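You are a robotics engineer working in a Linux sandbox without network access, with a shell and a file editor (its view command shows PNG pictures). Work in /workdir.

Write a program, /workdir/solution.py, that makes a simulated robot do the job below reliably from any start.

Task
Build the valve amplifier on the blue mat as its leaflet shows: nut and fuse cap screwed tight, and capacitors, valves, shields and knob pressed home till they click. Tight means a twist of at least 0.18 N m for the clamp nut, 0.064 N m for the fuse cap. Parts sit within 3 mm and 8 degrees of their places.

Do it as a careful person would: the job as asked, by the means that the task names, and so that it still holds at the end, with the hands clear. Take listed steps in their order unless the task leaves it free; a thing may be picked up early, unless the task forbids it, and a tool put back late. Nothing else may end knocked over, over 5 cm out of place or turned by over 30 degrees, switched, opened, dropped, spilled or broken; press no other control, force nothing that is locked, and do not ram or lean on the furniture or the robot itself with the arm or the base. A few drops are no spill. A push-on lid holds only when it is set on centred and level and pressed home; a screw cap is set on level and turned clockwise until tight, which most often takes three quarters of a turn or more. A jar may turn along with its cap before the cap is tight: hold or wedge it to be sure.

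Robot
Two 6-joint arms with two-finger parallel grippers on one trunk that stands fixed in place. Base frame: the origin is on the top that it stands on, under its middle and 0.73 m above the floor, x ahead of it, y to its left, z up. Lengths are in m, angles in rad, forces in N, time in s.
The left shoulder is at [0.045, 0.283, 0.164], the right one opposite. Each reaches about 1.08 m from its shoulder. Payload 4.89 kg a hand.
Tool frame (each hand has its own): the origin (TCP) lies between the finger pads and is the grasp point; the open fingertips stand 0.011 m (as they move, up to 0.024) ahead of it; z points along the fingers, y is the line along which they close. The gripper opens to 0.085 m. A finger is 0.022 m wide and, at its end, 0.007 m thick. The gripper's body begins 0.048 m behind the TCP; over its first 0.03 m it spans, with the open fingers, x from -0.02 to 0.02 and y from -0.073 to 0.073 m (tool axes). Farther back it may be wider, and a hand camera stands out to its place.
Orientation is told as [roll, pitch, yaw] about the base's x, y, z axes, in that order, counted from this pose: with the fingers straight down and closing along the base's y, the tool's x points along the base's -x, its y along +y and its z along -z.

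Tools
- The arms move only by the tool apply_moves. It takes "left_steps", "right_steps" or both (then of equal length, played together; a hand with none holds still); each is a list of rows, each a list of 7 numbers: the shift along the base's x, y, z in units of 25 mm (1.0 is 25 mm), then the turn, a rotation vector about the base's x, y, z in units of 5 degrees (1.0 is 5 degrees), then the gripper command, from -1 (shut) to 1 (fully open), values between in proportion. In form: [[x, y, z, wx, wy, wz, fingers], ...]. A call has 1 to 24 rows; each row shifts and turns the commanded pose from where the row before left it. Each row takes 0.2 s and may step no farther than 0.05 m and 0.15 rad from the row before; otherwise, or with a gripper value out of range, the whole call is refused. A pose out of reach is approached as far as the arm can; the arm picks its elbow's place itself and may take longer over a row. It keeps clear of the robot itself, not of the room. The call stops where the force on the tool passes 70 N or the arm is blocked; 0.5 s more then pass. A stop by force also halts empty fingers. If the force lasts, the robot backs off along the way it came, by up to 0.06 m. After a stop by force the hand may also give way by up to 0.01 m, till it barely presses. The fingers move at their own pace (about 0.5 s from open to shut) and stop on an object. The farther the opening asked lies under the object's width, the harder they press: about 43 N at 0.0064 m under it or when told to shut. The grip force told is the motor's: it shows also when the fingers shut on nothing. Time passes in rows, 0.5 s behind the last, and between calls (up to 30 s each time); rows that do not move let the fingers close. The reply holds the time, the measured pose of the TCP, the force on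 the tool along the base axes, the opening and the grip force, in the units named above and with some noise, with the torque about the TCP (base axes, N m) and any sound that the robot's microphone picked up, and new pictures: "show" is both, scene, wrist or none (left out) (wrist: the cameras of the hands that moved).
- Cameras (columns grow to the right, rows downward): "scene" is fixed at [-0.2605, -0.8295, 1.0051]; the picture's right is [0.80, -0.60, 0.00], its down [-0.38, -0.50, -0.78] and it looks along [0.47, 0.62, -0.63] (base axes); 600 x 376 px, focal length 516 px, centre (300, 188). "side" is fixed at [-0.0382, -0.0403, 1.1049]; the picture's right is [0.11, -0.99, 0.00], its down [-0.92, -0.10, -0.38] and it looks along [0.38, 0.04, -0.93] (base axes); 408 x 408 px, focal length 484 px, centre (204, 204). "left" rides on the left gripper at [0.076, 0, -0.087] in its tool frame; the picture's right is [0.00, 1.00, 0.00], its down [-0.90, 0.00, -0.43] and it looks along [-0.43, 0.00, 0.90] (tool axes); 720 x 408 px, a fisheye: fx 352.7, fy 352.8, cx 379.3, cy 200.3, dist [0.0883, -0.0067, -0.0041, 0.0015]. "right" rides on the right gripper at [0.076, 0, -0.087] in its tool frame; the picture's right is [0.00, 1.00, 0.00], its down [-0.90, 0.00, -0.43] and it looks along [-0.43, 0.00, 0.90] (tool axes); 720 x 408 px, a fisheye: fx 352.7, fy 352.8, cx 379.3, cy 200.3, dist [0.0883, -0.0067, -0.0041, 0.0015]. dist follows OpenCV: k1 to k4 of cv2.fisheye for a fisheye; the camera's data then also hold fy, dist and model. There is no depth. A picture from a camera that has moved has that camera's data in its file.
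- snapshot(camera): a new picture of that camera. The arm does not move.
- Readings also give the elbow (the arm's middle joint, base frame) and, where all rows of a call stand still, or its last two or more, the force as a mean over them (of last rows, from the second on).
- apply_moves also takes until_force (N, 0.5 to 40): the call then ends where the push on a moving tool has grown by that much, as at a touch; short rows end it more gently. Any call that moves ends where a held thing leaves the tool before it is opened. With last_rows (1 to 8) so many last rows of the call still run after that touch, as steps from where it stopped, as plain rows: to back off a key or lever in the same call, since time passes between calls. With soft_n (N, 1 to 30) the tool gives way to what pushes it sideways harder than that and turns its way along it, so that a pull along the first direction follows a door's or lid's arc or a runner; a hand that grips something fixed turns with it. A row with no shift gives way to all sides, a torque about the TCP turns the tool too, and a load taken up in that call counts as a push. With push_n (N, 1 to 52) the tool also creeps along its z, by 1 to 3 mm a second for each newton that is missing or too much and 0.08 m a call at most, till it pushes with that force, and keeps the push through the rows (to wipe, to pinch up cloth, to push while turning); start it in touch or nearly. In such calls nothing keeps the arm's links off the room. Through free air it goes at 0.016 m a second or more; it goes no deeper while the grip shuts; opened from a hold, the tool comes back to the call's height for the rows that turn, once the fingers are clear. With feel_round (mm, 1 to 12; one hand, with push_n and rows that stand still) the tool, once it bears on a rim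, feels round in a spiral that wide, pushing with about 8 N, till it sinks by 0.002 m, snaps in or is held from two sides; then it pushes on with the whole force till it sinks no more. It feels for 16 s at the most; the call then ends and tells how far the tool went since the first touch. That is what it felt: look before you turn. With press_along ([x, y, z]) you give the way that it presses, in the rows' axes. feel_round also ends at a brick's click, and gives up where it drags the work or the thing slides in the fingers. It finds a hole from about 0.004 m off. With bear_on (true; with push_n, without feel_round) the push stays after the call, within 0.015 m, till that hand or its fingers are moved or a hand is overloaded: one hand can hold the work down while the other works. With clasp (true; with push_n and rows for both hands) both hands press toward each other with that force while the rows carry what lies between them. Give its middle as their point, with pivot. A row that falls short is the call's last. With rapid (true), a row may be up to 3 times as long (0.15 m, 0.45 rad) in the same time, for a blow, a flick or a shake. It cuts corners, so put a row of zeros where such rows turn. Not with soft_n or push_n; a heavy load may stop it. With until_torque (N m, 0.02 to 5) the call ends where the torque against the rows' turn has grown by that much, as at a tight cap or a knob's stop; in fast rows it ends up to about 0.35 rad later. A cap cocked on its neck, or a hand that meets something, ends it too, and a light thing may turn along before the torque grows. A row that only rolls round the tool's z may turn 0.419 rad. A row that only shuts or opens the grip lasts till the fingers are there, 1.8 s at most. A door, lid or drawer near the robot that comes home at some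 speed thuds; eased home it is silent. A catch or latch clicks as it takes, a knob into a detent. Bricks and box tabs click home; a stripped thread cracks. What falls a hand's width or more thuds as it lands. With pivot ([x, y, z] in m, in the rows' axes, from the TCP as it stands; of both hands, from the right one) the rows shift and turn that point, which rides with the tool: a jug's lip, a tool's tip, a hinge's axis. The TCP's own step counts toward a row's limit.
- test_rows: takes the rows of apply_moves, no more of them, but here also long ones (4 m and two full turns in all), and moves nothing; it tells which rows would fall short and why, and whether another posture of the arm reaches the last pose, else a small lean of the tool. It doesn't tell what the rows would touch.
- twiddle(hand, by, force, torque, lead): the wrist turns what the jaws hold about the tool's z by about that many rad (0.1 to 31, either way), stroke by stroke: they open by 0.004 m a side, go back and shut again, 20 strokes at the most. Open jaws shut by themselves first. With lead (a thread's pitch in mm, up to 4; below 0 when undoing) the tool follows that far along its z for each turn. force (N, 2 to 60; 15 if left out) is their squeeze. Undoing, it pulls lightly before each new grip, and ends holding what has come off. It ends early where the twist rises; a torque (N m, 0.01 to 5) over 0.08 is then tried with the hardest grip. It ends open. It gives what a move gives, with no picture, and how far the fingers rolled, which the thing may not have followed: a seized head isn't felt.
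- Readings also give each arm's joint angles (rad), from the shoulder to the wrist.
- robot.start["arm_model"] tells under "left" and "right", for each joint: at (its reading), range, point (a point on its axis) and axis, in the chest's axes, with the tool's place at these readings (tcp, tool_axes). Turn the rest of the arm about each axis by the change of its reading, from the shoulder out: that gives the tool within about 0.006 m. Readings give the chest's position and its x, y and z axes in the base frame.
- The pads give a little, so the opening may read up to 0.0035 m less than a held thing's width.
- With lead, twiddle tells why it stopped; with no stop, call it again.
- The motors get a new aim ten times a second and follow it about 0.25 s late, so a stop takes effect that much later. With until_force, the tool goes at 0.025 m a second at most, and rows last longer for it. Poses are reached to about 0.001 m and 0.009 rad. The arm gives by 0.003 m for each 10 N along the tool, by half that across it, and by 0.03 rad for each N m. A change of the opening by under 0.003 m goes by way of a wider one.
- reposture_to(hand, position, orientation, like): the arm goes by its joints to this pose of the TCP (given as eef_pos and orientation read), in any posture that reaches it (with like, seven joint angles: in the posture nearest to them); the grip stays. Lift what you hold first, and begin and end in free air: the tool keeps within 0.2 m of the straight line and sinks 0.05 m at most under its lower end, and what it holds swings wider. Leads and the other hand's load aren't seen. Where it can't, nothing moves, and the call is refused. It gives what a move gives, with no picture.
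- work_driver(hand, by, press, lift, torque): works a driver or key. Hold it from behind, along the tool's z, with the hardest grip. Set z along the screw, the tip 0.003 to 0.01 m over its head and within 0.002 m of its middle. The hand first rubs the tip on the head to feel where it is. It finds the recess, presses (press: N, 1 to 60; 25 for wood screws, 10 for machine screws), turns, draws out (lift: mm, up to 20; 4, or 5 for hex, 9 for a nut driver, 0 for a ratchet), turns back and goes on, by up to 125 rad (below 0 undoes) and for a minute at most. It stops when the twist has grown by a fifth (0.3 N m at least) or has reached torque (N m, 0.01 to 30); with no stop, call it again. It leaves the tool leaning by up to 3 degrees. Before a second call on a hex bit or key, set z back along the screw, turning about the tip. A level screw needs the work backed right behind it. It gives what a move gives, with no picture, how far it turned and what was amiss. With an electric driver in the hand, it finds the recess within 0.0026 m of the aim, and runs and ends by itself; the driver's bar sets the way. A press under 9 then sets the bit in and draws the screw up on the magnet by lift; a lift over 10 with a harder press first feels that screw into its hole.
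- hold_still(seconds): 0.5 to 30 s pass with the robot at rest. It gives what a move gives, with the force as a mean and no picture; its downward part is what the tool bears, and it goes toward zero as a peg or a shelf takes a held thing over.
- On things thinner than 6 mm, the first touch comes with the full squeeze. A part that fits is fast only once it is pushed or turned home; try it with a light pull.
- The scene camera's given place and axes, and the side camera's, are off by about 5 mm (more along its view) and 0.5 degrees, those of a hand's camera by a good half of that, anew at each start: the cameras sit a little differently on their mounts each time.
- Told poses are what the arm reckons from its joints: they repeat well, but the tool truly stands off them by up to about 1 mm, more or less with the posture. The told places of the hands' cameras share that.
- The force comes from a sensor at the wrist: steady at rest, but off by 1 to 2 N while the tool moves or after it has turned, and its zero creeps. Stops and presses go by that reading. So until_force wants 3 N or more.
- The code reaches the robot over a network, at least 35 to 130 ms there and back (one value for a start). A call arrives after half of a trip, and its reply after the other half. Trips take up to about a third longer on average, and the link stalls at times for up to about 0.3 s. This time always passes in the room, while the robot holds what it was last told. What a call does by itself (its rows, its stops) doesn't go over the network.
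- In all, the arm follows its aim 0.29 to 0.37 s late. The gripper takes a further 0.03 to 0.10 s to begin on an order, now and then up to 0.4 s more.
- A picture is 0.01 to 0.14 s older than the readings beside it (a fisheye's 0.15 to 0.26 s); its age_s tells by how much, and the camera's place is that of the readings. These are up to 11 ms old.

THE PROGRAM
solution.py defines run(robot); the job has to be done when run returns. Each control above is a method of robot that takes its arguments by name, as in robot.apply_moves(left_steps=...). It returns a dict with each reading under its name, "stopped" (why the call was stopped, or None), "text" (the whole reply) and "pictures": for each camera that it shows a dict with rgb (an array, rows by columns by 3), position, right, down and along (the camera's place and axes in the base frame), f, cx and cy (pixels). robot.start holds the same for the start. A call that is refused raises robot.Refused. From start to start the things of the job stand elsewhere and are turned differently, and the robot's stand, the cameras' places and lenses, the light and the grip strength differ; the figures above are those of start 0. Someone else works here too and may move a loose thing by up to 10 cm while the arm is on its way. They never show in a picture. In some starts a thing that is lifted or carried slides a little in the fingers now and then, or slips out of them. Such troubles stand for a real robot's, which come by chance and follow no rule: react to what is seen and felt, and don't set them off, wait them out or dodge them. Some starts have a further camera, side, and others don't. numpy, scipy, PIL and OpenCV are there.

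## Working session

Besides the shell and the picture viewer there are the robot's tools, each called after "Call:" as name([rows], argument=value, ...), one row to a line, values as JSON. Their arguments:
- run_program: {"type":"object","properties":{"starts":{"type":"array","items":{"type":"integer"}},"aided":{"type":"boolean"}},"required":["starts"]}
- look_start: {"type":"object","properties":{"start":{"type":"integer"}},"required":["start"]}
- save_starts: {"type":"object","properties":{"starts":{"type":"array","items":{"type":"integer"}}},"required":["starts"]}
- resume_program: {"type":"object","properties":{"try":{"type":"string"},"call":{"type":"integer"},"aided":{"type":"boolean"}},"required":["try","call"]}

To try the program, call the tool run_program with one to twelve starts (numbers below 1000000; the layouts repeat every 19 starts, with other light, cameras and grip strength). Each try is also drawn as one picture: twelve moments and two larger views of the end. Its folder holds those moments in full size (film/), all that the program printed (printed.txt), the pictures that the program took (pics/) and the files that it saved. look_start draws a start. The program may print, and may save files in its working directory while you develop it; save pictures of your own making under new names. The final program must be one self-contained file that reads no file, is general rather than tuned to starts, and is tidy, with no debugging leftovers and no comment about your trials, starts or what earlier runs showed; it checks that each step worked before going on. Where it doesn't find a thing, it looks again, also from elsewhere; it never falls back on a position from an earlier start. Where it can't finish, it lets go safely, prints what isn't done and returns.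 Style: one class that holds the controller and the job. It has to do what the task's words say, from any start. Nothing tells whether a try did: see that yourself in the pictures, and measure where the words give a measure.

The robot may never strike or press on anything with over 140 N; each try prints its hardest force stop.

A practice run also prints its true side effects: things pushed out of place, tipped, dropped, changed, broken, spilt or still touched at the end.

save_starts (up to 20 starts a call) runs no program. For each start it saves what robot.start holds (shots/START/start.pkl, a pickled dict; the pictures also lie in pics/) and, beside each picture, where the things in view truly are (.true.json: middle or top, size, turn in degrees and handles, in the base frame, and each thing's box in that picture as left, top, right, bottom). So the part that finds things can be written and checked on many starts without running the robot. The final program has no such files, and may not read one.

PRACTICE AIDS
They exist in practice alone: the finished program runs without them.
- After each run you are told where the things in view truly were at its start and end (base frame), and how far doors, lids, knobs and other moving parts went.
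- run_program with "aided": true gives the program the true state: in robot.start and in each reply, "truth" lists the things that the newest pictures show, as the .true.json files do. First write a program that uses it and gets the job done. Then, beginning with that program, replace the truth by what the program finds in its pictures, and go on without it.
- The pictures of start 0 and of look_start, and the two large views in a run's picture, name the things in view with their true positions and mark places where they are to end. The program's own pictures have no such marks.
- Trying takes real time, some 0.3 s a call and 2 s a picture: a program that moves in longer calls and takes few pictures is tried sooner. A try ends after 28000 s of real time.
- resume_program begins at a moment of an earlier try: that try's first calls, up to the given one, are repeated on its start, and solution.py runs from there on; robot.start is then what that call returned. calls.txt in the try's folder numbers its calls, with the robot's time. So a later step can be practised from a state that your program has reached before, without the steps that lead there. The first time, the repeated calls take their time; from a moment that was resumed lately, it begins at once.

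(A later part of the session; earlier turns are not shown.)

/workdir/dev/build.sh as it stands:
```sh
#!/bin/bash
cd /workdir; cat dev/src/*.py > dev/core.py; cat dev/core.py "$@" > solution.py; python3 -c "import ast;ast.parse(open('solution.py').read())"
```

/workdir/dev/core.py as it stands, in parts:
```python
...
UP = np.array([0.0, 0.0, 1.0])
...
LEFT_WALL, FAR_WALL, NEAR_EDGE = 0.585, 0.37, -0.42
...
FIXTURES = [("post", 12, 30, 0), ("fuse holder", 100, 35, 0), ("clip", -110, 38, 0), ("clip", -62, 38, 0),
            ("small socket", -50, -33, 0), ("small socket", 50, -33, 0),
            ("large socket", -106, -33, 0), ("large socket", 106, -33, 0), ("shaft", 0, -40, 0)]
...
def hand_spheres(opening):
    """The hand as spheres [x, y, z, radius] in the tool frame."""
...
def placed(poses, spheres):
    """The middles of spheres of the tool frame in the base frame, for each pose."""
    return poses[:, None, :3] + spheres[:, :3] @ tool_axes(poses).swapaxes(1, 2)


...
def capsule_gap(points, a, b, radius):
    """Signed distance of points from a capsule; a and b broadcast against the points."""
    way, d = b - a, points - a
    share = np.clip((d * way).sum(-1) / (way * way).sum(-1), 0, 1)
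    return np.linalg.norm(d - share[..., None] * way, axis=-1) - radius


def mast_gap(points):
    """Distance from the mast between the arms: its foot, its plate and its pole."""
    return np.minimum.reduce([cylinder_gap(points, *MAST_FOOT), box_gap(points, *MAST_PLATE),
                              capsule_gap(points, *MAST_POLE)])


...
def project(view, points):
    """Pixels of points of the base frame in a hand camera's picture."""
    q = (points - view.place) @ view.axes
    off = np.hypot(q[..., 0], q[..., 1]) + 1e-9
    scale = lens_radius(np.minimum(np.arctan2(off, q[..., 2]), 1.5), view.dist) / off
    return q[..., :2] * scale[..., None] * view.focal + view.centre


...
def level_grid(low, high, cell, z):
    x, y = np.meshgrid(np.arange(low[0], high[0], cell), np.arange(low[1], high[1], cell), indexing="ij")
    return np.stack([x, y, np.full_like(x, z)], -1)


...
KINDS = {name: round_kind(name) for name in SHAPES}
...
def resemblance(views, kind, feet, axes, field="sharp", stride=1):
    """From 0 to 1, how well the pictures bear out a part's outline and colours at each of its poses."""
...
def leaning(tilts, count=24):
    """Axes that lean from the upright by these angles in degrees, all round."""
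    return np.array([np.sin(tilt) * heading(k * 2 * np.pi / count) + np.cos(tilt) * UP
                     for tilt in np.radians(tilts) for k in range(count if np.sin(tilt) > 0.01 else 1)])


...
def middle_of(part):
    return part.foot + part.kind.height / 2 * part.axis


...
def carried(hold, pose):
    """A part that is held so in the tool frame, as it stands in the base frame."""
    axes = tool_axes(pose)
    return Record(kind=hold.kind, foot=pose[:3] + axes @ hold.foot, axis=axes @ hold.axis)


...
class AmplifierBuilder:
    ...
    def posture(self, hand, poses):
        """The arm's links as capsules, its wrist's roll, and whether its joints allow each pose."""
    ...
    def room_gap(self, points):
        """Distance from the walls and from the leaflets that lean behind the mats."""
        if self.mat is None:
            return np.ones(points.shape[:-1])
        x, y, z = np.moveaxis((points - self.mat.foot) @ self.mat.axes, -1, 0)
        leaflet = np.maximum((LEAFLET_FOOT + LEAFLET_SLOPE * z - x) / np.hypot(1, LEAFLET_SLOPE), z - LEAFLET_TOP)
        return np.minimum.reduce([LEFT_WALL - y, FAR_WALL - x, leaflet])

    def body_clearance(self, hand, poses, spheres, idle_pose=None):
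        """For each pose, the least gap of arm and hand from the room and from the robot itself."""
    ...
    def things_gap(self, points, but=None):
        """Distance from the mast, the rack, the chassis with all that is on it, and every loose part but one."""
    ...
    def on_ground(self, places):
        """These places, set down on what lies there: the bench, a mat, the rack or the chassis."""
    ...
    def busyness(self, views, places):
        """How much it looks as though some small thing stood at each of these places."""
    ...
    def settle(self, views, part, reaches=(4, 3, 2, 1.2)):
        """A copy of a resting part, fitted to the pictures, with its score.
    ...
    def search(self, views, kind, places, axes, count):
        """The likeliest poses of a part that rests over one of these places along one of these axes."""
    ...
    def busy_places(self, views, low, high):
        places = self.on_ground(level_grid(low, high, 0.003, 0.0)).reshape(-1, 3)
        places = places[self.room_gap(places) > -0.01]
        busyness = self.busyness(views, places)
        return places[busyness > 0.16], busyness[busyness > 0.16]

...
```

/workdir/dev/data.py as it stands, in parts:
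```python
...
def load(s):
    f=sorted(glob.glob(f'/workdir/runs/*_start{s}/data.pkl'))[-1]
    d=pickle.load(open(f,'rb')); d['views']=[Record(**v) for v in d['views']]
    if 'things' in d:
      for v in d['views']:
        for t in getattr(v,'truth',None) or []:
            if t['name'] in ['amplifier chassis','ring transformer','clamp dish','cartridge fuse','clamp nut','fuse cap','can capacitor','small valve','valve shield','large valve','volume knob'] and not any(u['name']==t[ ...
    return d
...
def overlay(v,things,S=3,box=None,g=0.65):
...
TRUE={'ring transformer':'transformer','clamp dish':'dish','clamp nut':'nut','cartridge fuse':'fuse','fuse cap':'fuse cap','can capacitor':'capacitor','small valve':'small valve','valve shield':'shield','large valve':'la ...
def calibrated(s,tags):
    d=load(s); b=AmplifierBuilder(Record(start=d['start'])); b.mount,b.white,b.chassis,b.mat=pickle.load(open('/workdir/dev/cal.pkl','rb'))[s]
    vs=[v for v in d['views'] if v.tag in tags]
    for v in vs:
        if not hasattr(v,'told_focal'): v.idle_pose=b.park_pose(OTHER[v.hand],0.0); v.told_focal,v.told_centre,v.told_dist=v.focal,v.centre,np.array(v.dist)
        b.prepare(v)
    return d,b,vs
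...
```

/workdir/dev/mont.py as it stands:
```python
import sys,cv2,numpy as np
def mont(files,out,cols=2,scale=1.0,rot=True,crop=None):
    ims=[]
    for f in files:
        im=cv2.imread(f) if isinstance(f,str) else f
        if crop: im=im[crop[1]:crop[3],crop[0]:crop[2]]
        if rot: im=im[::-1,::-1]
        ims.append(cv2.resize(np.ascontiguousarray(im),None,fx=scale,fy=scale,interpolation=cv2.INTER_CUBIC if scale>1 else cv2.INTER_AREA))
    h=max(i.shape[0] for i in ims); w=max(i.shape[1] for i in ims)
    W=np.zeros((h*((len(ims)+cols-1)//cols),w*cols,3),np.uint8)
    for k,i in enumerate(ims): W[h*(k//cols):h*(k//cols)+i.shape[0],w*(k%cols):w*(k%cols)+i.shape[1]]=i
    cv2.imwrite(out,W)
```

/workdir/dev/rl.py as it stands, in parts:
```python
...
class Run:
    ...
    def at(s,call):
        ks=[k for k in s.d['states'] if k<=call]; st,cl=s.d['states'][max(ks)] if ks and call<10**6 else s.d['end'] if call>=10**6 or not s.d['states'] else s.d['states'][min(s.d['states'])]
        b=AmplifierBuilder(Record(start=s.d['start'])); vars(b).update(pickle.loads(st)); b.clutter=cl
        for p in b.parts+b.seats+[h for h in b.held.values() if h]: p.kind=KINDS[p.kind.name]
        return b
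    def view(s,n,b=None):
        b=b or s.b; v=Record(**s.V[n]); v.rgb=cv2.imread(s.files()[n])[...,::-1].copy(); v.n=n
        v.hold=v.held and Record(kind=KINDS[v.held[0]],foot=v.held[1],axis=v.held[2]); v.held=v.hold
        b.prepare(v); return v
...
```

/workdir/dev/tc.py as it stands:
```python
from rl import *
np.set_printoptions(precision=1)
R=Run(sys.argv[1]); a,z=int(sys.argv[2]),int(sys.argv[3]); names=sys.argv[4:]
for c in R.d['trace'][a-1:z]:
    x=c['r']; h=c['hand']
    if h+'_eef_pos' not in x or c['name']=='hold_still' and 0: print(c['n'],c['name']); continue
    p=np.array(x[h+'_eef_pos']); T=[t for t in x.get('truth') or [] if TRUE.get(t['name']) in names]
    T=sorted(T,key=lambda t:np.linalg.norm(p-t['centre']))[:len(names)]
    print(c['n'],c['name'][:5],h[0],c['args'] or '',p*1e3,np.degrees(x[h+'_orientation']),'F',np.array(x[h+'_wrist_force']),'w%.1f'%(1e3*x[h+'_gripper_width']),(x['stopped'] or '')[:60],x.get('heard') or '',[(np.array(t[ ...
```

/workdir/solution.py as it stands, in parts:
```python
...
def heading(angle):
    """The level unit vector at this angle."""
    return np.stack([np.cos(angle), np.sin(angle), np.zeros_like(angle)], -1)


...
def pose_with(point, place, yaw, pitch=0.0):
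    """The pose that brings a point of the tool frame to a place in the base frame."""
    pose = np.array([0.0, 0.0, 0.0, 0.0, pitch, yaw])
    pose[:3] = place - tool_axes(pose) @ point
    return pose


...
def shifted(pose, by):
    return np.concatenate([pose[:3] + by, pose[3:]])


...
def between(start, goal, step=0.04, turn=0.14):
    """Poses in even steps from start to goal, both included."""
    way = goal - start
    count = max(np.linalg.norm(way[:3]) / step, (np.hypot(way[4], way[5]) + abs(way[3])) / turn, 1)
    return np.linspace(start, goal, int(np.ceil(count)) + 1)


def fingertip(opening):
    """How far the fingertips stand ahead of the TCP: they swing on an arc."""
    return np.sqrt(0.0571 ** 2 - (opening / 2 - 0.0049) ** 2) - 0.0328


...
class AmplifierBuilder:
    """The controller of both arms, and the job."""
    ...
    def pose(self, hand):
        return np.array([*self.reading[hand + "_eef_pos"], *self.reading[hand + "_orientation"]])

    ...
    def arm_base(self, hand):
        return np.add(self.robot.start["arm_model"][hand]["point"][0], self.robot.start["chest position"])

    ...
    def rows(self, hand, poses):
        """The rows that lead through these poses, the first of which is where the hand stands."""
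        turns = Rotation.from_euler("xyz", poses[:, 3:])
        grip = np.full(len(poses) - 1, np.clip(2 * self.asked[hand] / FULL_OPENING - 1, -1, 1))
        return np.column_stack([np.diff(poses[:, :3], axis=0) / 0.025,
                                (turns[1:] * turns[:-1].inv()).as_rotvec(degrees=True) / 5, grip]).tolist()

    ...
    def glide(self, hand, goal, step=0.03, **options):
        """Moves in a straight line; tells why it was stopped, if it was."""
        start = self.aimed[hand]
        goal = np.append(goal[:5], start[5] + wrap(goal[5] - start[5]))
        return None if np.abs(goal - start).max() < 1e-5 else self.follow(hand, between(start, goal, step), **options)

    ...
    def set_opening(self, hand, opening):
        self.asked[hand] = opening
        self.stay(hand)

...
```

```bash
cd /workdir/dev && rm -f ../pics/a.png; OMP_NUM_THREADS=1 python3 - <<'EOF'
from rl import *
R=Run(63); b=R.at(341); ims=[]
p=[q for q in b.parts if q.kind.name=='shield' and q.foot[0]<.1][0]
for n in (59,60):
    v=R.view(n,b); print(v.pose, resemblance([v],p.kind,p.foot[None],p.axis[None])); ims.append(overlay(v,[p],S=1))
R=Run(58); b=R.at(265); p=[q for q in b.parts if q.kind.name=='capacitor' and q.axis[2]<.5][0]
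for n in [k for k,v in enumerate(R.V) if 265<v['call']<278]:
    v=R.view(n,b); ims.append(overlay(v,[p],S=1))
mont(ims,'/workdir/pics/a.png',2)
EOF
awk '$1>=265 && $1<=392' ../runs/020_start58/log.txt | cut -c1-420 | grep -v "until_force"; OMP_NUM_THREADS=1 python3 - <<'EOF'
from rl import *
R=Run(58)
for c in R.d['trace'][228:380:12]:
    print(c['n'],c['r'].get('clock'),[t['centre'] for t in c['r']['truth'] if t['name']=='can capacitor' and t['tilt']>20])
EOF
```

```text
265 875 SURVEY True cpu 33 knob [484 -68] 0 s0.79; shield [487  79] 0 s0.77; capacitor [ 269 -165] 0 s0.73; shield [ 358 -101] 0 s0.73; large valve [394 107] 0 s0.63; small valve [348 346] 0 s0.57; large valve [158 300] 0 s0.56; small valve [292 -80] 0 s0.48; capacitor [165  60] 90 s0.60
265 875 PICK capacitor [165.4  60.   12.4] right DETOUR (x-12.9 z32.3 a60.0) risk 1.1
273 924   locate v [47, 48] moved [0.  1.  0.2] s0.75 err [-0.2  1.  -0.4] tilt 90/90 cpu 1 
278 935      -> the held thing left the tool  at [155.1   3.6  98.3] F [0.  0.7 0.3] w0.0 
278 935   PICKFAIL w0.0 g18
313 996 SURVEY True cpu 41 shield [ 358 -101] 0 s0.80; knob [485 -68] 2 s0.79; shield [487  79] 0 s0.78; capacitor [ 269 -165] 0 s0.71; small valve [348 346] 0 s0.63; large valve [158 301] 0 s0.59; large valve [394 107] 0 s0.58; small valve [292 -80] 0 s0.43; capacitor [149   5] 90 s0.60
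313 996 PICK capacitor [ 268.9 -165.     2.1] right direct (x0.0 z43.8 a0.0) risk 0.4
320 1037   locate v [60, 61] moved [ 0.2  0.1 -0.1] s0.65 err [ 0.1  0.2 -0. ] tilt 0/0 cpu 1 
325 1048   picked w24.9 g24
328 1052   chassis v 62 True moved [0.  0.2] s0.63 err [0.  0.3]
328 1052   hold v 62 (x-0.2 z42.8 a-0.2)  err [-0.  -0.1 -0.2] tilt 0/0 0.48 0.50 (x-0.8 z44.0 a-1.2)
331 1060     push_n=14 feel_round=3 -> SANK  togo 0.2 off [-0.1 -0.1] F [ 0.7 -0.3  2.2] w24.9 HEARD snap
333 1063   INSTALLED ('capacitor', -110, 38, 0)
368 1124 SURVEY True cpu 41 shield [ 358 -101] 0 s0.79; knob [485 -68] 0 s0.78; shield [487  79] 1 s0.78; small valve [348 346] 0 s0.62; large valve [158 301] 0 s0.58; large valve [394 107] 0 s0.58; small valve [292 -80] 0 s0.44; capacitor [150   5] 90 s0.59
368 1124 PICK capacitor [149.8   5.   12.4] left DETOUR (x14.8 z38.4 a-40.0) risk 0.7
376 1174   locate v [74, 75] moved [ 0.2 -1.5 -0.1] s0.69 err [ 0.1 -0.9 -0.7] tilt 90/90 cpu 1 
381 1185   picked w24.9 g24
381 1185 NOTRAVEL right [0.16, -0.03, 0.64, 0.0, 0.0, 2.57] [0.44, -0.29, 0.64, 0.0, 0.0, 1.57]
387 1200   hold v 76 (x12.9 z42.9 a-40.0)  err [ 0.7 -0.1  0.6] tilt 0/1 0.43 0.63 (x12.9 z48.4 a-48.1)
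392 1212   setdown [ 170. -110.    0.] [0. 0. 1.]
392 1212 PICK capacitor [ 170. -110.    0.] left direct (x0.0 z43.8 a0.0) risk 0.4
229 806.8 [[0.159, 0.04, 0.013]]
241 830.0 [[0.159, 0.04, 0.013]]
253 853.4 [[0.159, 0.04, 0.013]]
265 None [[0.159, 0.04, 0.013]]
277 933.6 [[0.152, 0.011, 0.06]]
289 956.4 [[0.142, -0.015, 0.013]]
301 None [[0.142, -0.015, 0.013]]
313 None [[0.142, -0.015, 0.013]]
325 1047.6 [[0.142, -0.015, 0.013]]
337 None [[0.142, -0.015, 0.013]]
349 None [[0.142, -0.015, 0.013]]
361 1115.5 [[0.142, -0.015, 0.013]]
373 1169.4 [[0.142, -0.015, 0.013]]Traceback (most recent call last):
  File "<stdin>", line 3, in <module>
IndexError: list index out of range
```

View /workdir/pics/a.png

```text
The path /workdir/pics/a.png does not exist. Please provide a valid path.
```

```bash
cd /workdir/dev && rm -f ../pics/a.png; cat >> rl.py <<'EOF'
def parts_of(v): return [Record(kind=KINDS[n],foot=f,axis=a) for n,f,a in v.parts]
EOF
OMP_NUM_THREADS=1 python3 - <<'EOF'
from rl import *
R=Run(63); b=R.at(341); ims=[]
for n in (59,60):
    v=R.view(n,b); p=[q for q in parts_of(v) if q.kind.name=='shield' and q.foot[0]<.1][0]; print(v.pose, resemblance([v],p.kind,p.foot[None],p.axis[None])); ims.append(overlay(v,[p],S=1))
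R=Run(58); b=R.at(265)
for n in (48,76):
    v=R.view(n,b); p=[q for q in parts_of(v) if q.kind.name=='capacitor' and q.axis[2]<.5] if n==48 else [carried(v.hold,v.pose)]; ims.append(overlay(v,p,S=1))
mont(ims,'/workdir/pics/a.png',2,rot=False)
EOF
OMP_NUM_THREADS=1 python3 tc.py 58 274 279 capacitor;  OMP_NUM_THREADS=1 python3 tc.py 58 378 390 capacitor
```

```text
[ 0.08  0.06  0.14  0.   -0.25 -1.56] [0.61]
[ 0.12  0.01  0.1  -0.01  0.52  0.03] [0.]
274 apply r  [155.4  16.9  66. ] [ 11.9 -29.5  65.3] F [ 0.1 -0.8  0.3] w39.2   [[159.0, 40.0, 13.0, 90]] 
275 apply r {'until_force': 4} [156.6  35.8  35.4] [ 11.9 -29.5  65.3] F [-0.5  0.1  0.1] w39.2   [[159.0, 40.0, 13.0, 90]] 
276 apply r  [156.6  35.7  35.4] [ 12.  -29.5  65.3] F [-0.1  0.3  0.4] w25.2   [[155.0, 42.0, 12.0, 90]] 
277 apply r  [154.9   3.3  87.3] [ 12.  -29.5  65.3] F [-0.1  0.4 -0.5] w24.9   [[152.0, 11.0, 60.0, 79]] 
278 apply r  [155.1   3.6  98.3] [ 12.  -29.5  65.3] F [0.  0.7 0.3] w0.0 stopped in row 2 (right hand): the held thing left the tool;  [[142.0, -15.0, 13.0, 90]] 
279 apply r  [ 438.5 -293.4  643. ] [-0.2 -0.4 90. ] F [-0.7  1.3  2.2] w0.0   [[269.0, -165.0, 23.0, 0]] 
378 apply l {'until_force': 4} [134.8 -34.6  29.8] [   0.7   50.  -111.1] F [-0.2  0.3  0.1] w39.2   [[142.0, -15.0, 13.0, 90]] 
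379 apply l  [134.7 -34.7  29.9] [   0.7   50.  -111.1] F [-0.1  0.3  0.5] w24.9   [[142.0, -15.0, 13.0, 90]] 
380 apply l  [115.8 -79.7  71. ] [   0.8   50.  -111.1] F [ 0.7  0.9 -0.9] w24.9   [[123.0, -60.0, 54.0, 90]] 
381 apply l  [116.5 -79.8 129.7] [   0.7   50.  -111.1] F [ 0.   0.4 -1.1] w24.9   [[124.0, -60.0, 112.0, 90]] 
382 apply l  [300.  148.2 204.1] [ 0.5 50.   0.8] F [ 3.7  3.5 -4.4] w24.9   [[278.0, 148.0, 187.0, 90]] 
383 apply r  [ 442.4 -292.1  643.8] [ 0.  -0.2 90.2] F [-1.3  0.   1.5] w84.8   [[278.0, 148.0, 187.0, 90]] 
384 apply l  [169.2 -56.3 144.9] [ -0.3 -40.3 -89.6] F [-4.5  5.1 -0.2] w24.9   [[169.0, -74.0, 124.0, 1]] 
385 apply l {'until_force': 5} [169.7 -56.3  90.7] [ -0.4 -40.3 -89.5] F [-0.4 -0.1  0.2] w24.9   [[169.0, -74.0, 70.0, 1]] 
386 hold_ r {'seconds': 0.7} [ 442.1 -291.8  644. ] [-0.1 -0.1 90.2] F [-0.8 -0.2  1.4] w84.8   [[169.0, -74.0, 70.0, 1]] 
387 snapshot
388 apply l {'until_force': 4} [169.7 -94.1  51.4] [ -0.4 -40.3 -89.4] F [ 0.  -0.3  0. ] w24.9   [[169.0, -112.0, 30.0, 1]] 
389 apply l {'until_force': 3} [169.8 -94.4  42. ] [ -0.4 -40.3 -89.5] F [ 0.1 -0.6  0.6] w24.9 stopped in row 13 (left hand): the force on the tool changed  [[170.0, -112.0, 21.0, 1]] 
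390 apply l  [169.8 -94.3  41.9] [ -0.4 -40.3 -89.5] F [ 0.2 -0.6  0.3] w38.4   [[169.0, -112.0, 21.0, 0]] 
```

View /workdir/pics/a.png

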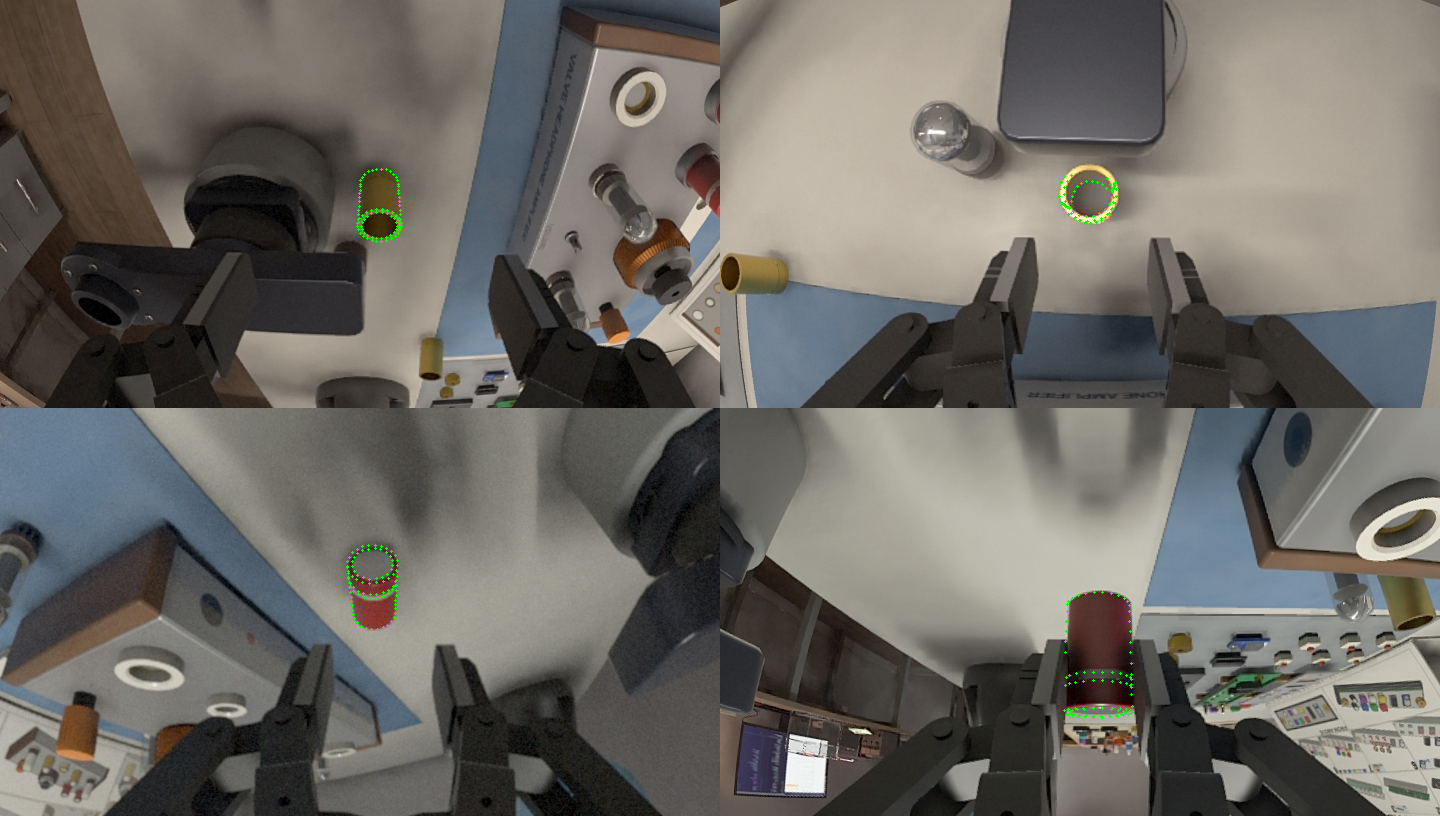

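```bash
cd /workdir/dev && rm -f ../pics/a.png; cat > t8.py <<'EOF'
from data import *
def calib2(s):
    d,b,vs=calibrated(s,('survey','chassis')); b.chassis.fixtures=FIXTURES; b.rack=pickle.load(open(f'/workdir/dev/scene{s}.pkl','rb'))[2]; return d,b,vs
if __name__=='__main__':
  ims=[]; P={}
  for s in (23,26,28,29,32,34,36):
    d,b,vs=calib2(s)
    places,busy=b.busy_places(vs,b.mat.foot+[NEAR_EDGE,-LEFT_WALL,0],b.mat.foot+[FAR_WALL,LEFT_WALL,0])
    for t in d['things']:
        if t['name'] in TRUE and t['tilt']>20:
            k=KINDS[TRUE[t['name']]]; ax=leaning([t['tilt']],72); feet=np.array(t['centre'])-k.height/2*ax
            i=resemblance(vs,k,feet,ax).argmax(); p=b.settle(vs,Record(kind=k,foot=feet[i],axis=ax[i])); P[s,k.name]=(p.foot,p.axis)
            per=[resemblance([v],k,p.foot[None],p.axis[None])[0] for v in vs]
            print(s,k.name,'score %.2f'%p.score,'broad %.2f'%resemblance(vs,k,p.foot[None],p.axis[None],'broad')[0],'err',(middle_of(p)-t['centre'])*1e3,'busy %.2f'%b.busyness(vs,b.on_ground(middle_of(p)[None]))[0],'nplaces',len(places),np.array(per))
            if k.name=='small valve':
              for j in np.argsort(per)[::-1][[0,1,2,4,6,8]]: ims.append(overlay(vs[j],[],S=2,box=(project(vs[j],middle_of(p)),55)))
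  pickle.dump(P,open('lying.pkl','wb')); mont(ims,'/workdir/pics/a.png',6,rot=False)
EOF
OMP_NUM_THREADS=1 python3 t8.py
```

```text
23 fuse cap score 0.57 broad 0.44 err [ 0.27  0.36 -0.01] busy 0.28 nplaces 16847 [0.   0.33 0.47 0.39 0.   0.27 0.28 0.31 0.52 0.5  0.57 0.   0.   0.   0.62 0.51 0.29]
23 large valve score 0.37 broad 0.25 err [-0.74 -0.2   0.11] busy 0.25 nplaces 16847 [0.   0.47 0.24 0.21 0.   0.38 0.36 0.23 0.37 0.32 0.25 0.   0.   0.   0.43 0.42 0.43]
26 small valve score 0.24 broad 0.18 err [ 0.4  -0.2  -0.03] busy 0.48 nplaces 17545 [0.   0.   0.12 0.18 0.   0.   0.11 0.01 0.2  0.38 0.   0.   0.   0.25 0.08 0.   0.18]
28 small valve score 0.45 broad 0.32 err [-0.34  0.15 -0.07] busy 0.52 nplaces 16671 [0.   0.   0.49 0.   0.   0.   0.47 0.   0.31 0.24 0.   0.   0.   0.42 0.46 0.   0.5 ]
29 small valve score 0.39 broad 0.33 err [ 0.59  0.7  -0.06] busy 0.47 nplaces 17520 [0.   0.26 0.19 0.39 0.   0.14 0.41 0.37 0.52 0.38 0.45 0.   0.   0.   0.31 0.5  0.37]
32 small valve score 0.25 broad 0.15 err [-1.25 -0.17  2.2 ] busy 0.30 nplaces 16640 [ 0.    0.13  0.16  0.22  0.   -0.03  0.32  0.23  0.14  0.    0.13  0.17  0.    0.    0.46  0.06  0.4 ]
34 large valve score 0.48 broad 0.38 err [ 0.21  1.08 -0.08] busy 0.33 nplaces 17400 [0.27 0.38 0.   0.42 0.52 0.   0.   0.   0.   0.   0.   0.44 0.58 0.   0.   0.   0.  ]
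36 small valve score 0.52 broad 0.39 err [0.39 0.08 0.08] busy 0.37 nplaces 16536 [0.32 0.   0.   0.44 0.4  0.   0.61 0.   0.   0.   0.   0.47 0.63 0.   0.42 0.   0.56]
```

View /workdir/pics/a.png

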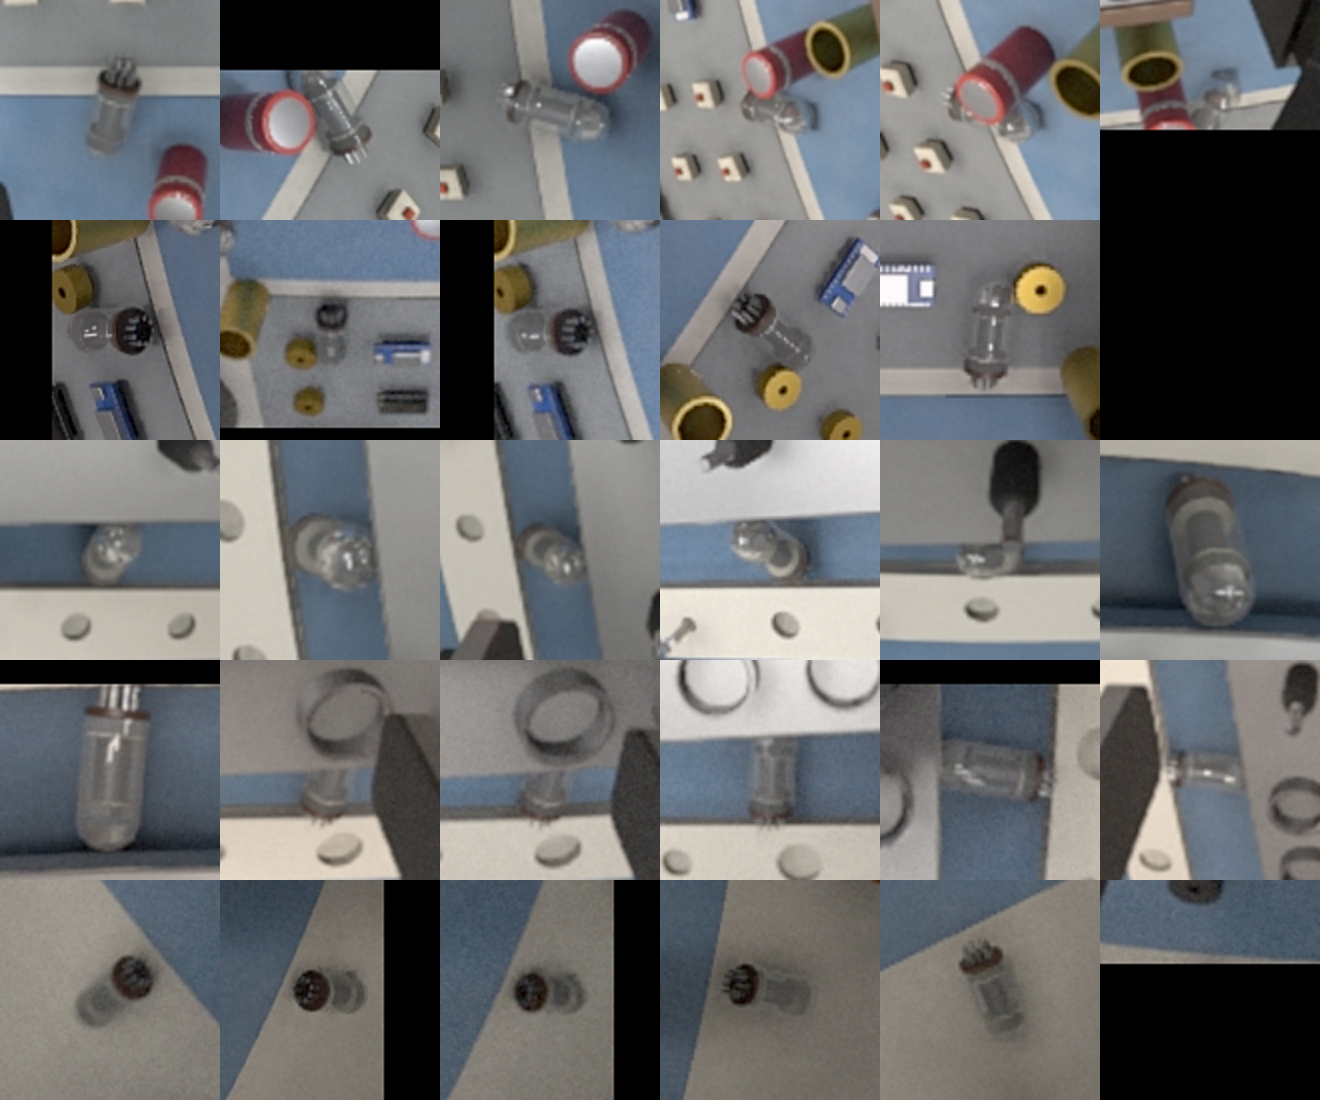

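```bash
cd /workdir/dev && rm -f ../pics/a.png; cat > /tmp/m.py <<'EOF'
import sys; sys.path.insert(0,'/workdir/dev')
from t8 import *
ims=[]; P=pickle.load(open('lying.pkl','rb'))
for s in (26,28,29,32):
    d,b,vs=calib2(s); b.parts=[Record(kind=KINDS[n],foot=f,axis=a) for n,f,a in pickle.load(open(f'scene{s}.pkl','rb'))[5] if a[2]>.9]
    lo=b.mat.foot+[NEAR_EDGE,-LEFT_WALL,0]; pl=b.on_ground(level_grid(lo,b.mat.foot+[.25,LEFT_WALL,0],.003,0)); bu=b.busyness(vs,pl); gap=b.things_gap(pl+.008*UP)
    im=np.dstack([np.clip(bu*500,0,255)]*3).astype('uint8'); m=(bu>.16)&(gap>.004)&(b.room_gap(pl)>-.01); im[m,0]=0; im[m&(bu>.24),1]=0
    c=(P[s,'small valve'][0]+.025*P[s,'small valve'][1]-lo)/.003; cv2.circle(im,(int(c[1]),int(c[0])),14,(0,255,0),1); print(m.sum(),(m&(bu>.24)).sum())
    ims.append(cv2.resize(im[::-1,::-1],None,fx=1.8,fy=1.8))
mont(ims,'/workdir/pics/a.png',2,rot=False)
EOF
OMP_NUM_THREADS=1 python3 /tmp/m.py
```

```text
14813 6997
14036 6322
14829 7023
14035 6177
```

View /workdir/pics/a.png

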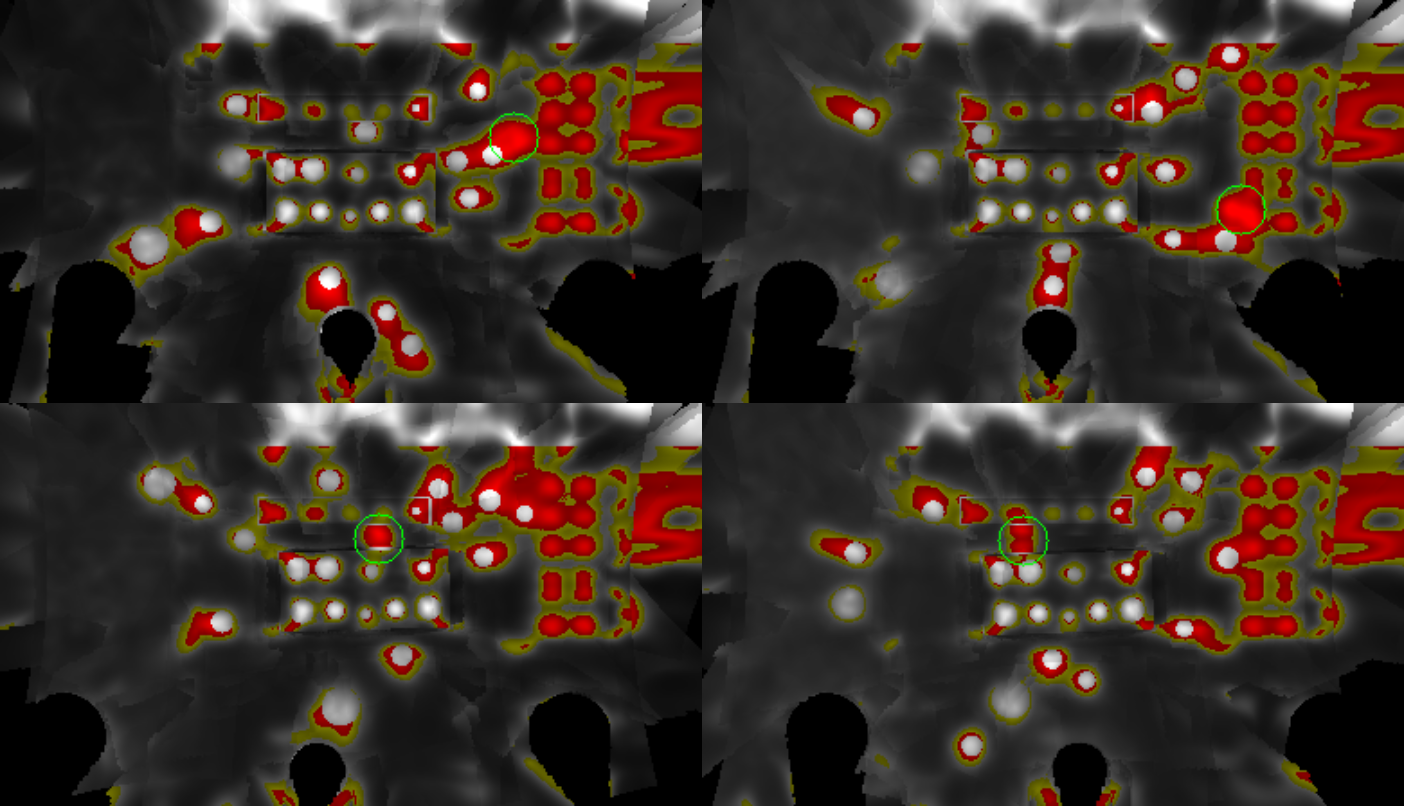

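```bash
cd /workdir && cat > dev/e6.py <<'EOF'


import pickle
def run(robot):
    b=AmplifierBuilder(robot); h='right'
    top=np.array([0.2565,-0.005,0.098]); b.set_opening(h,0.0)
    p=pose_with(fingertip(0)*UP,top,b.aimed[h][5]); b.glide(h,shifted(p,0.008*UP)); 
    for f in (6,6,6):
        print(b.glide(h,shifted(p,-0.01*UP),0.0008,until_force=f),b.heard,b.reading[h+'_wrist_force'],(b.pose(h)-p)[:3])
    b.glide(h,shifted(p,0.1*UP)); b.set_opening(h,0.042)
    rng=np.random.default_rng(0); out=[]
    for it in range(500):
        base=b.arm_base(h); 
        a=rng.uniform(-1.0,2.0); r=rng.uniform(.09,.3); goal=np.array([*(base+r*heading(a))[:2],rng.uniform(.03,.25),rng.normal(0,.15),rng.normal(0,.35),0]); 
        goal[5]=rng.uniform(-2,5)
        P=between(b.aimed[h],goal,0.02,0.1); P=P[np.linspace(0,len(P)-1,min(len(P),25)).astype(int)]
        r=robot.test_rows(right_steps=b.rows(h,P)); out.append((P,{k:v for k,v in r.items() if k not in('truth','pictures')}))
        if it<3: print(out[-1][1])
    pickle.dump((out,{k:v for k,v in b.reading.items() if k!='pictures'}),open('probe.pkl','wb'))
EOF
dev/build.sh dev/e6.py; python3 - <<'EOF'
import pickle,re
import sys; sys.path.insert(0,'/workdir/dev')
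from rl import *
R=Run(57); s=open('/workdir/solution.py').read()
s=s.replace("    b=AmplifierBuilder(robot); h='right'","    robot.start.setdefault('arm_model',%r)\n    b=AmplifierBuilder(robot); h='right'"%R.d['start']['arm_model']); open('/workdir/solution.py','w').write(s)
EOF
sed -n 416,419p runs/020_start57/calls.txt | cut -c1-100
```

```text
416 1227.3 s apply_moves
417 1228.6 s apply_moves
418 1230.9 s apply_moves
419 1235.8 s apply_moves
```

Call:
resume_program(try="020_start57", call=418)

```text
start 57: the program ran to its end; ended at 1290 s after 507 calls; force stops 0; side effects: none; picture: runs/021_start57/film.png
truly, at the start (base frame, m): amplifier chassis middle [0.291, 0.045, 0.046], turned -90.0 degrees; ring transformer middle [0.32, 0.387, 0.014], turned 177.0 degrees; clamp dish middle [0.454, 0.249, 0.007], turned 122.0 degrees; cartridge fuse middle [0.431, -0.065, 0.022], turned -90.0 degrees; clamp nut middle [0.32, 0.238, 0.012], turned 121.0 degrees; fuse cap middle [0.087, -0.037, 0.013], turned -77.0 degrees; can capacitor middle [0.154, -0.004, 0.021], turned -8.0 degrees; can capacitor middle [0.406, -0.25, 0.023], turned 170.0 degrees; small valve middle [0.449, -0.129, 0.028], turned 9.0 degrees; small valve middle [0.492, -0.025, 0.028], turned -3.0 degrees; valve shield middle [0.171, 0.171, 0.022], turned 45.0 degrees; valve shield middle [0.074, -0.094, 0.022], turned 178.0 degrees; large valve middle [0.39, -0.064, 0.039], turned -109.0 degrees; large valve middle [0.374, 0.249, 0.039], turned -2.0 degrees; volume knob middle [0.38, -0.174, 0.011], turned -56.0 degrees; amplifier leaflet middle [0.63, 0.045, 0.133], turned -90.0 degrees
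truly, at the end (base frame, m): amplifier chassis middle [0.29, 0.045, 0.046], turned -90.0 degrees; ring transformer middle [0.321, 0.033, 0.061], turned 110.0 degrees; clamp dish middle [0.321, 0.033, 0.079], turned 51.0 degrees; cartridge fuse middle [0.325, -0.055, 0.063], turned -137.0 degrees; clamp nut middle [0.32, 0.033, 0.088], turned 1.0 degrees; fuse cap middle [0.325, -0.055, 0.07], turned -108.0 degrees; can capacitor middle [0.328, 0.155, 0.068], turned 115.0 degrees; can capacitor middle [0.328, 0.107, 0.068], turned 161.0 degrees; small valve middle [0.257, -0.005, 0.073], turned 18.0 degrees; small valve middle [0.257, 0.095, 0.073], turned -45.0 degrees; valve shield middle [0.257, 0.095, 0.069], turned 67.0 degrees; valve shield middle [0.257, -0.005, 0.069], turned 139.0 degrees; large valve middle [0.39, -0.064, 0.039], turned -109.0 degrees; large valve middle [0.374, 0.249, 0.039], turned -2.0 degrees; volume knob middle [0.38, -0.174, 0.011], turned -56.0 degrees; brass nut middle [0.241, -0.29, 0.009], turned -90.0 degrees
stopped in row 13 (right hand): the force on the tool changed by as much as was asked; the commanded pose now lies on the row's line, as far along as the tool got snap [0.0, -0.4, 0.9] [ 0.0003      0.0002     -0.00048937]
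stopped in row 5 (right hand): the force on the tool changed by as much as was asked; the commanded pose now lies on the row's line, as far along as the tool got snap [0.4, 0.8, 0.1] [ 0.0004      0.0002     -0.00048937]
stopped in row 5 (right hand): the force on the tool changed by as much as was asked; the commanded pose now lies on the row's line, as far along as the tool got snap [0.4, -0.2, 0.1] [ 0.0004      0.0003     -0.00048937]
{'stopped': None, 'text': 'right hand would fall short: row 19, 20, 21, 22, 23, 24 (row 19: joint 6 at its end (1 is at the shoulder); short by 0.016 m and 0.157 rad; no clear posture reaches the last pose from here; it does with the tool turned by [-0.087, -0.244, 0.052] rad about the base axes)', 'right hand would fall short': 'row 19, 20, 21, 22, 23, 24 (row 19: joint 6 at its end (1 is at the shoulder); short by 0.016 m and 0.157 rad; no clear posture reaches the last pose from here; it does with the tool turned by [-0.087, -0.244, 0.052] rad about the base axes)'}
{'stopped': None, 'text': 'every row is in reach', 'every row is in reach': ''}
{'stopped': None, 'text': "right hand would fall short: row 14, 15, 16, 17, 18, 19 (row 14: the arm would meet the robot's body; short by 0.007 m and 0.017 rad; no clear posture reaches the last pose from here)", 'right hand would fall short': "row 14, 15, 16, 17, 18, 19 (row 14: the arm would meet the robot's body; short by 0.007 m and 0.017 rad; no clear posture reaches the last pose from here)"}
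```

```bash
cd /workdir/dev; cat > /tmp/m.py <<'EOF'
import sys,re; sys.path.insert(0,'/workdir/dev')
from rl import *
out,st=pickle.load(open('/workdir/runs/021_start57/probe.pkl','rb')); b=AmplifierBuilder(Record(start=st))
ok=[];bad=[];why=[]
for P,r in out:
    t=r.get('right hand would fall short')
    if not t: ok+=list(P[1:]); continue
    m=re.search(r'\(row (\d+): ([^;]*);',t); k=int(m.group(1)); ok+=list(P[1:k]); bad.append(P[k]); why.append(m.group(2))
ok,bad,why=np.array(ok),np.array(bad),np.array(why); sp=hand_spheres(.042)
pickle.dump((ok,bad,why,st),open('probe.pkl','wb'))
go,gb=b.body_clearance('right',ok,sp),b.body_clearance('right',bad,sp)
print(len(ok),np.histogram(go,[-2,-.5,-.02,-.01,0,.006,.02,.03,1])[0])
for w in set(why): print(w,np.histogram(gb[why==w],[-2,-.5,-.02,-.01,0,.006,.02,.03,1])[0])
for i in np.argsort(-gb)[:25]:
    po=b.posture('right',bad[i][None]); pts=placed(bad[i][None],sp)[0]; G=np.array([capsule_gap(pts,a,c,r)-sp[:,3] for a,c,r in po.links[:5]]+[mast_gap(pts)-sp[:,3]]); l,s=np.unravel_index(G.argmin(),G.shape)
    L=np.array([[ (capsule_gap(np.linspace(a2[0],c2[0],9),a,c,r)-r2).min() for a2,c2,r2 in po.links[5:]] for a,c,r in po.links[:4]]); l2=np.unravel_index(L.argmin(),L.shape)
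    print(bad[i],why[i][:22],'%.3f'%gb[i],'link',l,sp[s]*1e3,'%.3f'%G.min(),'|',l2[0],l2[1]+5,'%.3f'%L.min())
EOF
OMP_NUM_THREADS=1 python3 /tmp/m.py
```

```text
8884 [ 127    1    2    4    3   42 8705    0]
joint 6 at its end (1 is at the shoulder) [99  0  0  0  0  1  4  0]
the arm can't take that pose from this posture [6 0 0 0 0 0 0 0]
the arm would meet the robot's body [102   0   3   7  22  66  36   0]
[ 0.2  -0.31  0.09  0.1   0.32  2.48] the arm would meet the 0.026 link 1 [ -7.   57.  -68.5  12. ] 0.037 | 0 5 0.020
[ 0.22 -0.33  0.18 -0.03  0.03  0.95] the arm would meet the 0.026 link 1 [  7.    43.   -28.02  12.  ] 0.027 | 0 5 0.123
[ 0.3  -0.36  0.19  0.09  0.2   3.1 ] joint 6 at its end (1  0.026 link 4 [   0.    0. -160.   42.] 0.091 | 2 6 0.112
[ 0.19 -0.3   0.17  0.02 -0.07  3.31] joint 6 at its end (1  0.026 link 1 [ -7.   -43.   -28.02  12.  ] 0.042 | 0 5 0.122
[ 0.2  -0.3   0.21 -0.09 -0.04  2.47] the arm would meet the 0.026 link 1 [-11.    34.    14.98   0.  ] 0.029 | 1 7 0.149
[ 0.18 -0.29  0.11 -0.13  0.4   2.21] the arm would meet the 0.026 link 1 [ -7.   57.  -68.5  12. ] 0.033 | 0 5 0.022
[ 0.32 -0.26  0.15  0.05  0.17  3.48] joint 6 at its end (1  0.026 link 4 [   0.    0. -160.   42.] 0.093 | 2 6 0.107
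[ 0.18 -0.21  0.07 -0.13 -0.15  2.4 ] the arm would meet the 0.026 link 1 [ -7.   57.  -68.5  12. ] 0.044 | 0 5 0.025
[ 0.27 -0.43  0.06 -0.04 -0.03  2.04] the arm would meet the 0.026 link 1 [-42.   0. -92.  17.] 0.041 | 0 5 0.026
[ 0.23 -0.36  0.18  0.02 -0.13  2.99] joint 6 at its end (1  0.026 link 1 [-11.   -34.    14.98   0.  ] 0.057 | 2 6 0.140
[ 0.19 -0.31  0.09 -0.01 -0.46 -1.03] the arm would meet the 0.026 link 1 [ -7.  -57.  -68.5  12. ] 0.033 | 0 5 0.027
[ 0.1  -0.23  0.21 -0.13 -0.11  3.19] the arm would meet the 0.026 link 1 [-11.    28.    21.98   0.  ] 0.029 | 1 7 0.152
[ 0.27 -0.42  0.04  0.06  0.01  1.09] the arm would meet the 0.026 link 1 [ -7.   57.  -68.5  12. ] 0.048 | 0 5 0.023
[ 0.22 -0.38  0.11  0.11  0.26  0.58] the arm would meet the 0.026 link 1 [  7.    47.67 -41.51  12.  ] 0.026 | 0 5 0.096
[ 0.21 -0.28  0.18 -0.05  0.55 -0.62] the arm would meet the 0.026 link 1 [ 11.   -28.    21.98   0.  ] 0.026 | 1 7 0.163
[ 0.2  -0.32  0.2  -0.01 -0.01 -1.29] the arm would meet the 0.026 link 1 [ 11.   -34.    14.98   0.  ] 0.026 | 1 7 0.144
[ 0.16 -0.28  0.09  0.   -0.29 -0.53] the arm would meet the 0.025 link 1 [ 84.  -8. -96.  19.] 0.025 | 0 5 0.018
[ 0.14 -0.21  0.12 -0.14 -0.52  0.33] the arm would meet the 0.025 link 1 [ 84.  -8. -96.  19.] 0.062 | 0 5 0.021
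[ 0.22 -0.31  0.16  0.16 -0.06 -1.4 ] the arm would meet the 0.025 link 1 [  7.   -52.33 -55.01  12.  ] 0.025 | 0 5 0.086
[ 0.25 -0.4   0.11 -0.02  0.01  1.95] the arm would meet the 0.025 link 1 [ -7.   57.  -68.5  12. ] 0.025 | 0 5 0.057
[ 0.17 -0.33  0.22 -0.07  0.13  0.19] the arm would meet the 0.025 link 1 [11.   28.   21.98  0.  ] 0.025 | 1 7 0.156
[ 0.2  -0.27  0.12 -0.14  0.23 -1.06] the arm would meet the 0.025 link 1 [  7.   -47.67 -41.51  12.  ] 0.025 | 0 5 0.103
[ 0.18 -0.31  0.21 -0.04  0.11 -0.51] the arm would meet the 0.025 link 1 [ 11.   -28.    21.98   0.  ] 0.025 | 1 7 0.158
[ 0.03 -0.23  0.13  0.08  0.02  2.75] the arm would meet the 0.024 link 1 [ -7.    52.33 -55.01  12.  ] 0.024 | 0 5 0.087
[ 0.15 -0.25  0.12  0.21 -0.08 -1.31] the arm would meet the 0.024 link 1 [ -7.  -57.  -68.5  12. ] 0.024 | 0 5 0.043
```

```bash
cd /workdir/dev && cat > /tmp/m.py <<'EOF'
import sys,re; sys.path.insert(0,'/workdir/dev')
from rl import *
ok,bad,why,st=pickle.load(open('probe.pkl','rb')); b=AmplifierBuilder(Record(start=st)); sp=hand_spheres(.042)
bad=bad[np.char.startswith(why,'the arm would')]
def own(P):
    po=b.posture('right',P); pts=placed(P,sp)
    G=[(capsule_gap(pts,a[:,None],c[:,None],r)-sp[:,3]).min(1) for a,c,r in po.links[:5]]+[(mast_gap(pts)-sp[:,3]).min(1)]
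    W=np.concatenate([np.linspace(a,c,9,axis=1) for a,c,r in po.links[5:]],1)
    G+=[capsule_gap(W,a[:,None],c[:,None],r).min(1)-.043 for a,c,r in po.links[:3]]+[mast_gap(W).min(1)-.043]
    return np.array(G).T,po.allowed
Go,ao=own(ok); Gb,ab=own(bad); E=np.array([-90,0,10,15,20,25,30,35,40,50,900])*1e-3; print(E*1e3, ao.mean(), ab.mean())
for l in range(10):
    print(l,'ok ',np.histogram(Go[:,l],E)[0],' bad',np.histogram(Gb[Gb.argmin(1)==l,l],E)[0])
print(st['arm_model']['right']['range'])
EOF
OMP_NUM_THREADS=1 python3 /tmp/m.py
```

```text
[-90.   0.  10.  15.  20.  25.  30.  35.  40.  50. 900.] 0.9857046375506529 0.5677966101694916
0 ok  [   0    0    1    3    4   13   15   18   47 8783]  bad [1 1 2 0 0 0 0 0 0 0]
1 ok  [   0    1   12   17   40   49   82   92  171 8420]  bad [26 52 47 30 32 10  1  2  1  1]
2 ok  [   0    0    0    0    0    7   22   39  144 8672]  bad [0 0 0 0 0 0 0 0 0 0]
3 ok  [   0    0    0    0    0    0    0    0    0 8884]  bad [0 0 0 0 0 0 0 0 0 0]
4 ok  [   0    0    1    1    0    1    2    4   30 8845]  bad [0 0 0 0 0 0 0 0 0 0]
5 ok  [   0    5    3    0    6    8    3    7   29 8823]  bad [1 0 0 0 0 0 0 0 0 0]
6 ok  [   0    0    0    0    1   19   12   20   49 8783]  bad [2 4 6 7 5 2 0 0 0 0]
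7 ok  [   0    0    0    0    0    0    2    2   33 8847]  bad [0 0 0 0 0 0 0 0 0 0]
8 ok  [   0    0    0    0    0    2    6   24   41 8811]  bad [0 1 0 2 0 0 0 0 0 0]
9 ok  [   0    1    2    0    2    1    0    1    3 8874]  bad [0 0 0 0 0 0 0 0 0 0]
[[-2.96706, 2.96706], [-1.65806, 1.95477], [0.0, 0.0], [0.03491, 2.86234], [-1.15192, 4.76475], [-2.96706, 2.96706], [-3.05433, 3.05433]]
```

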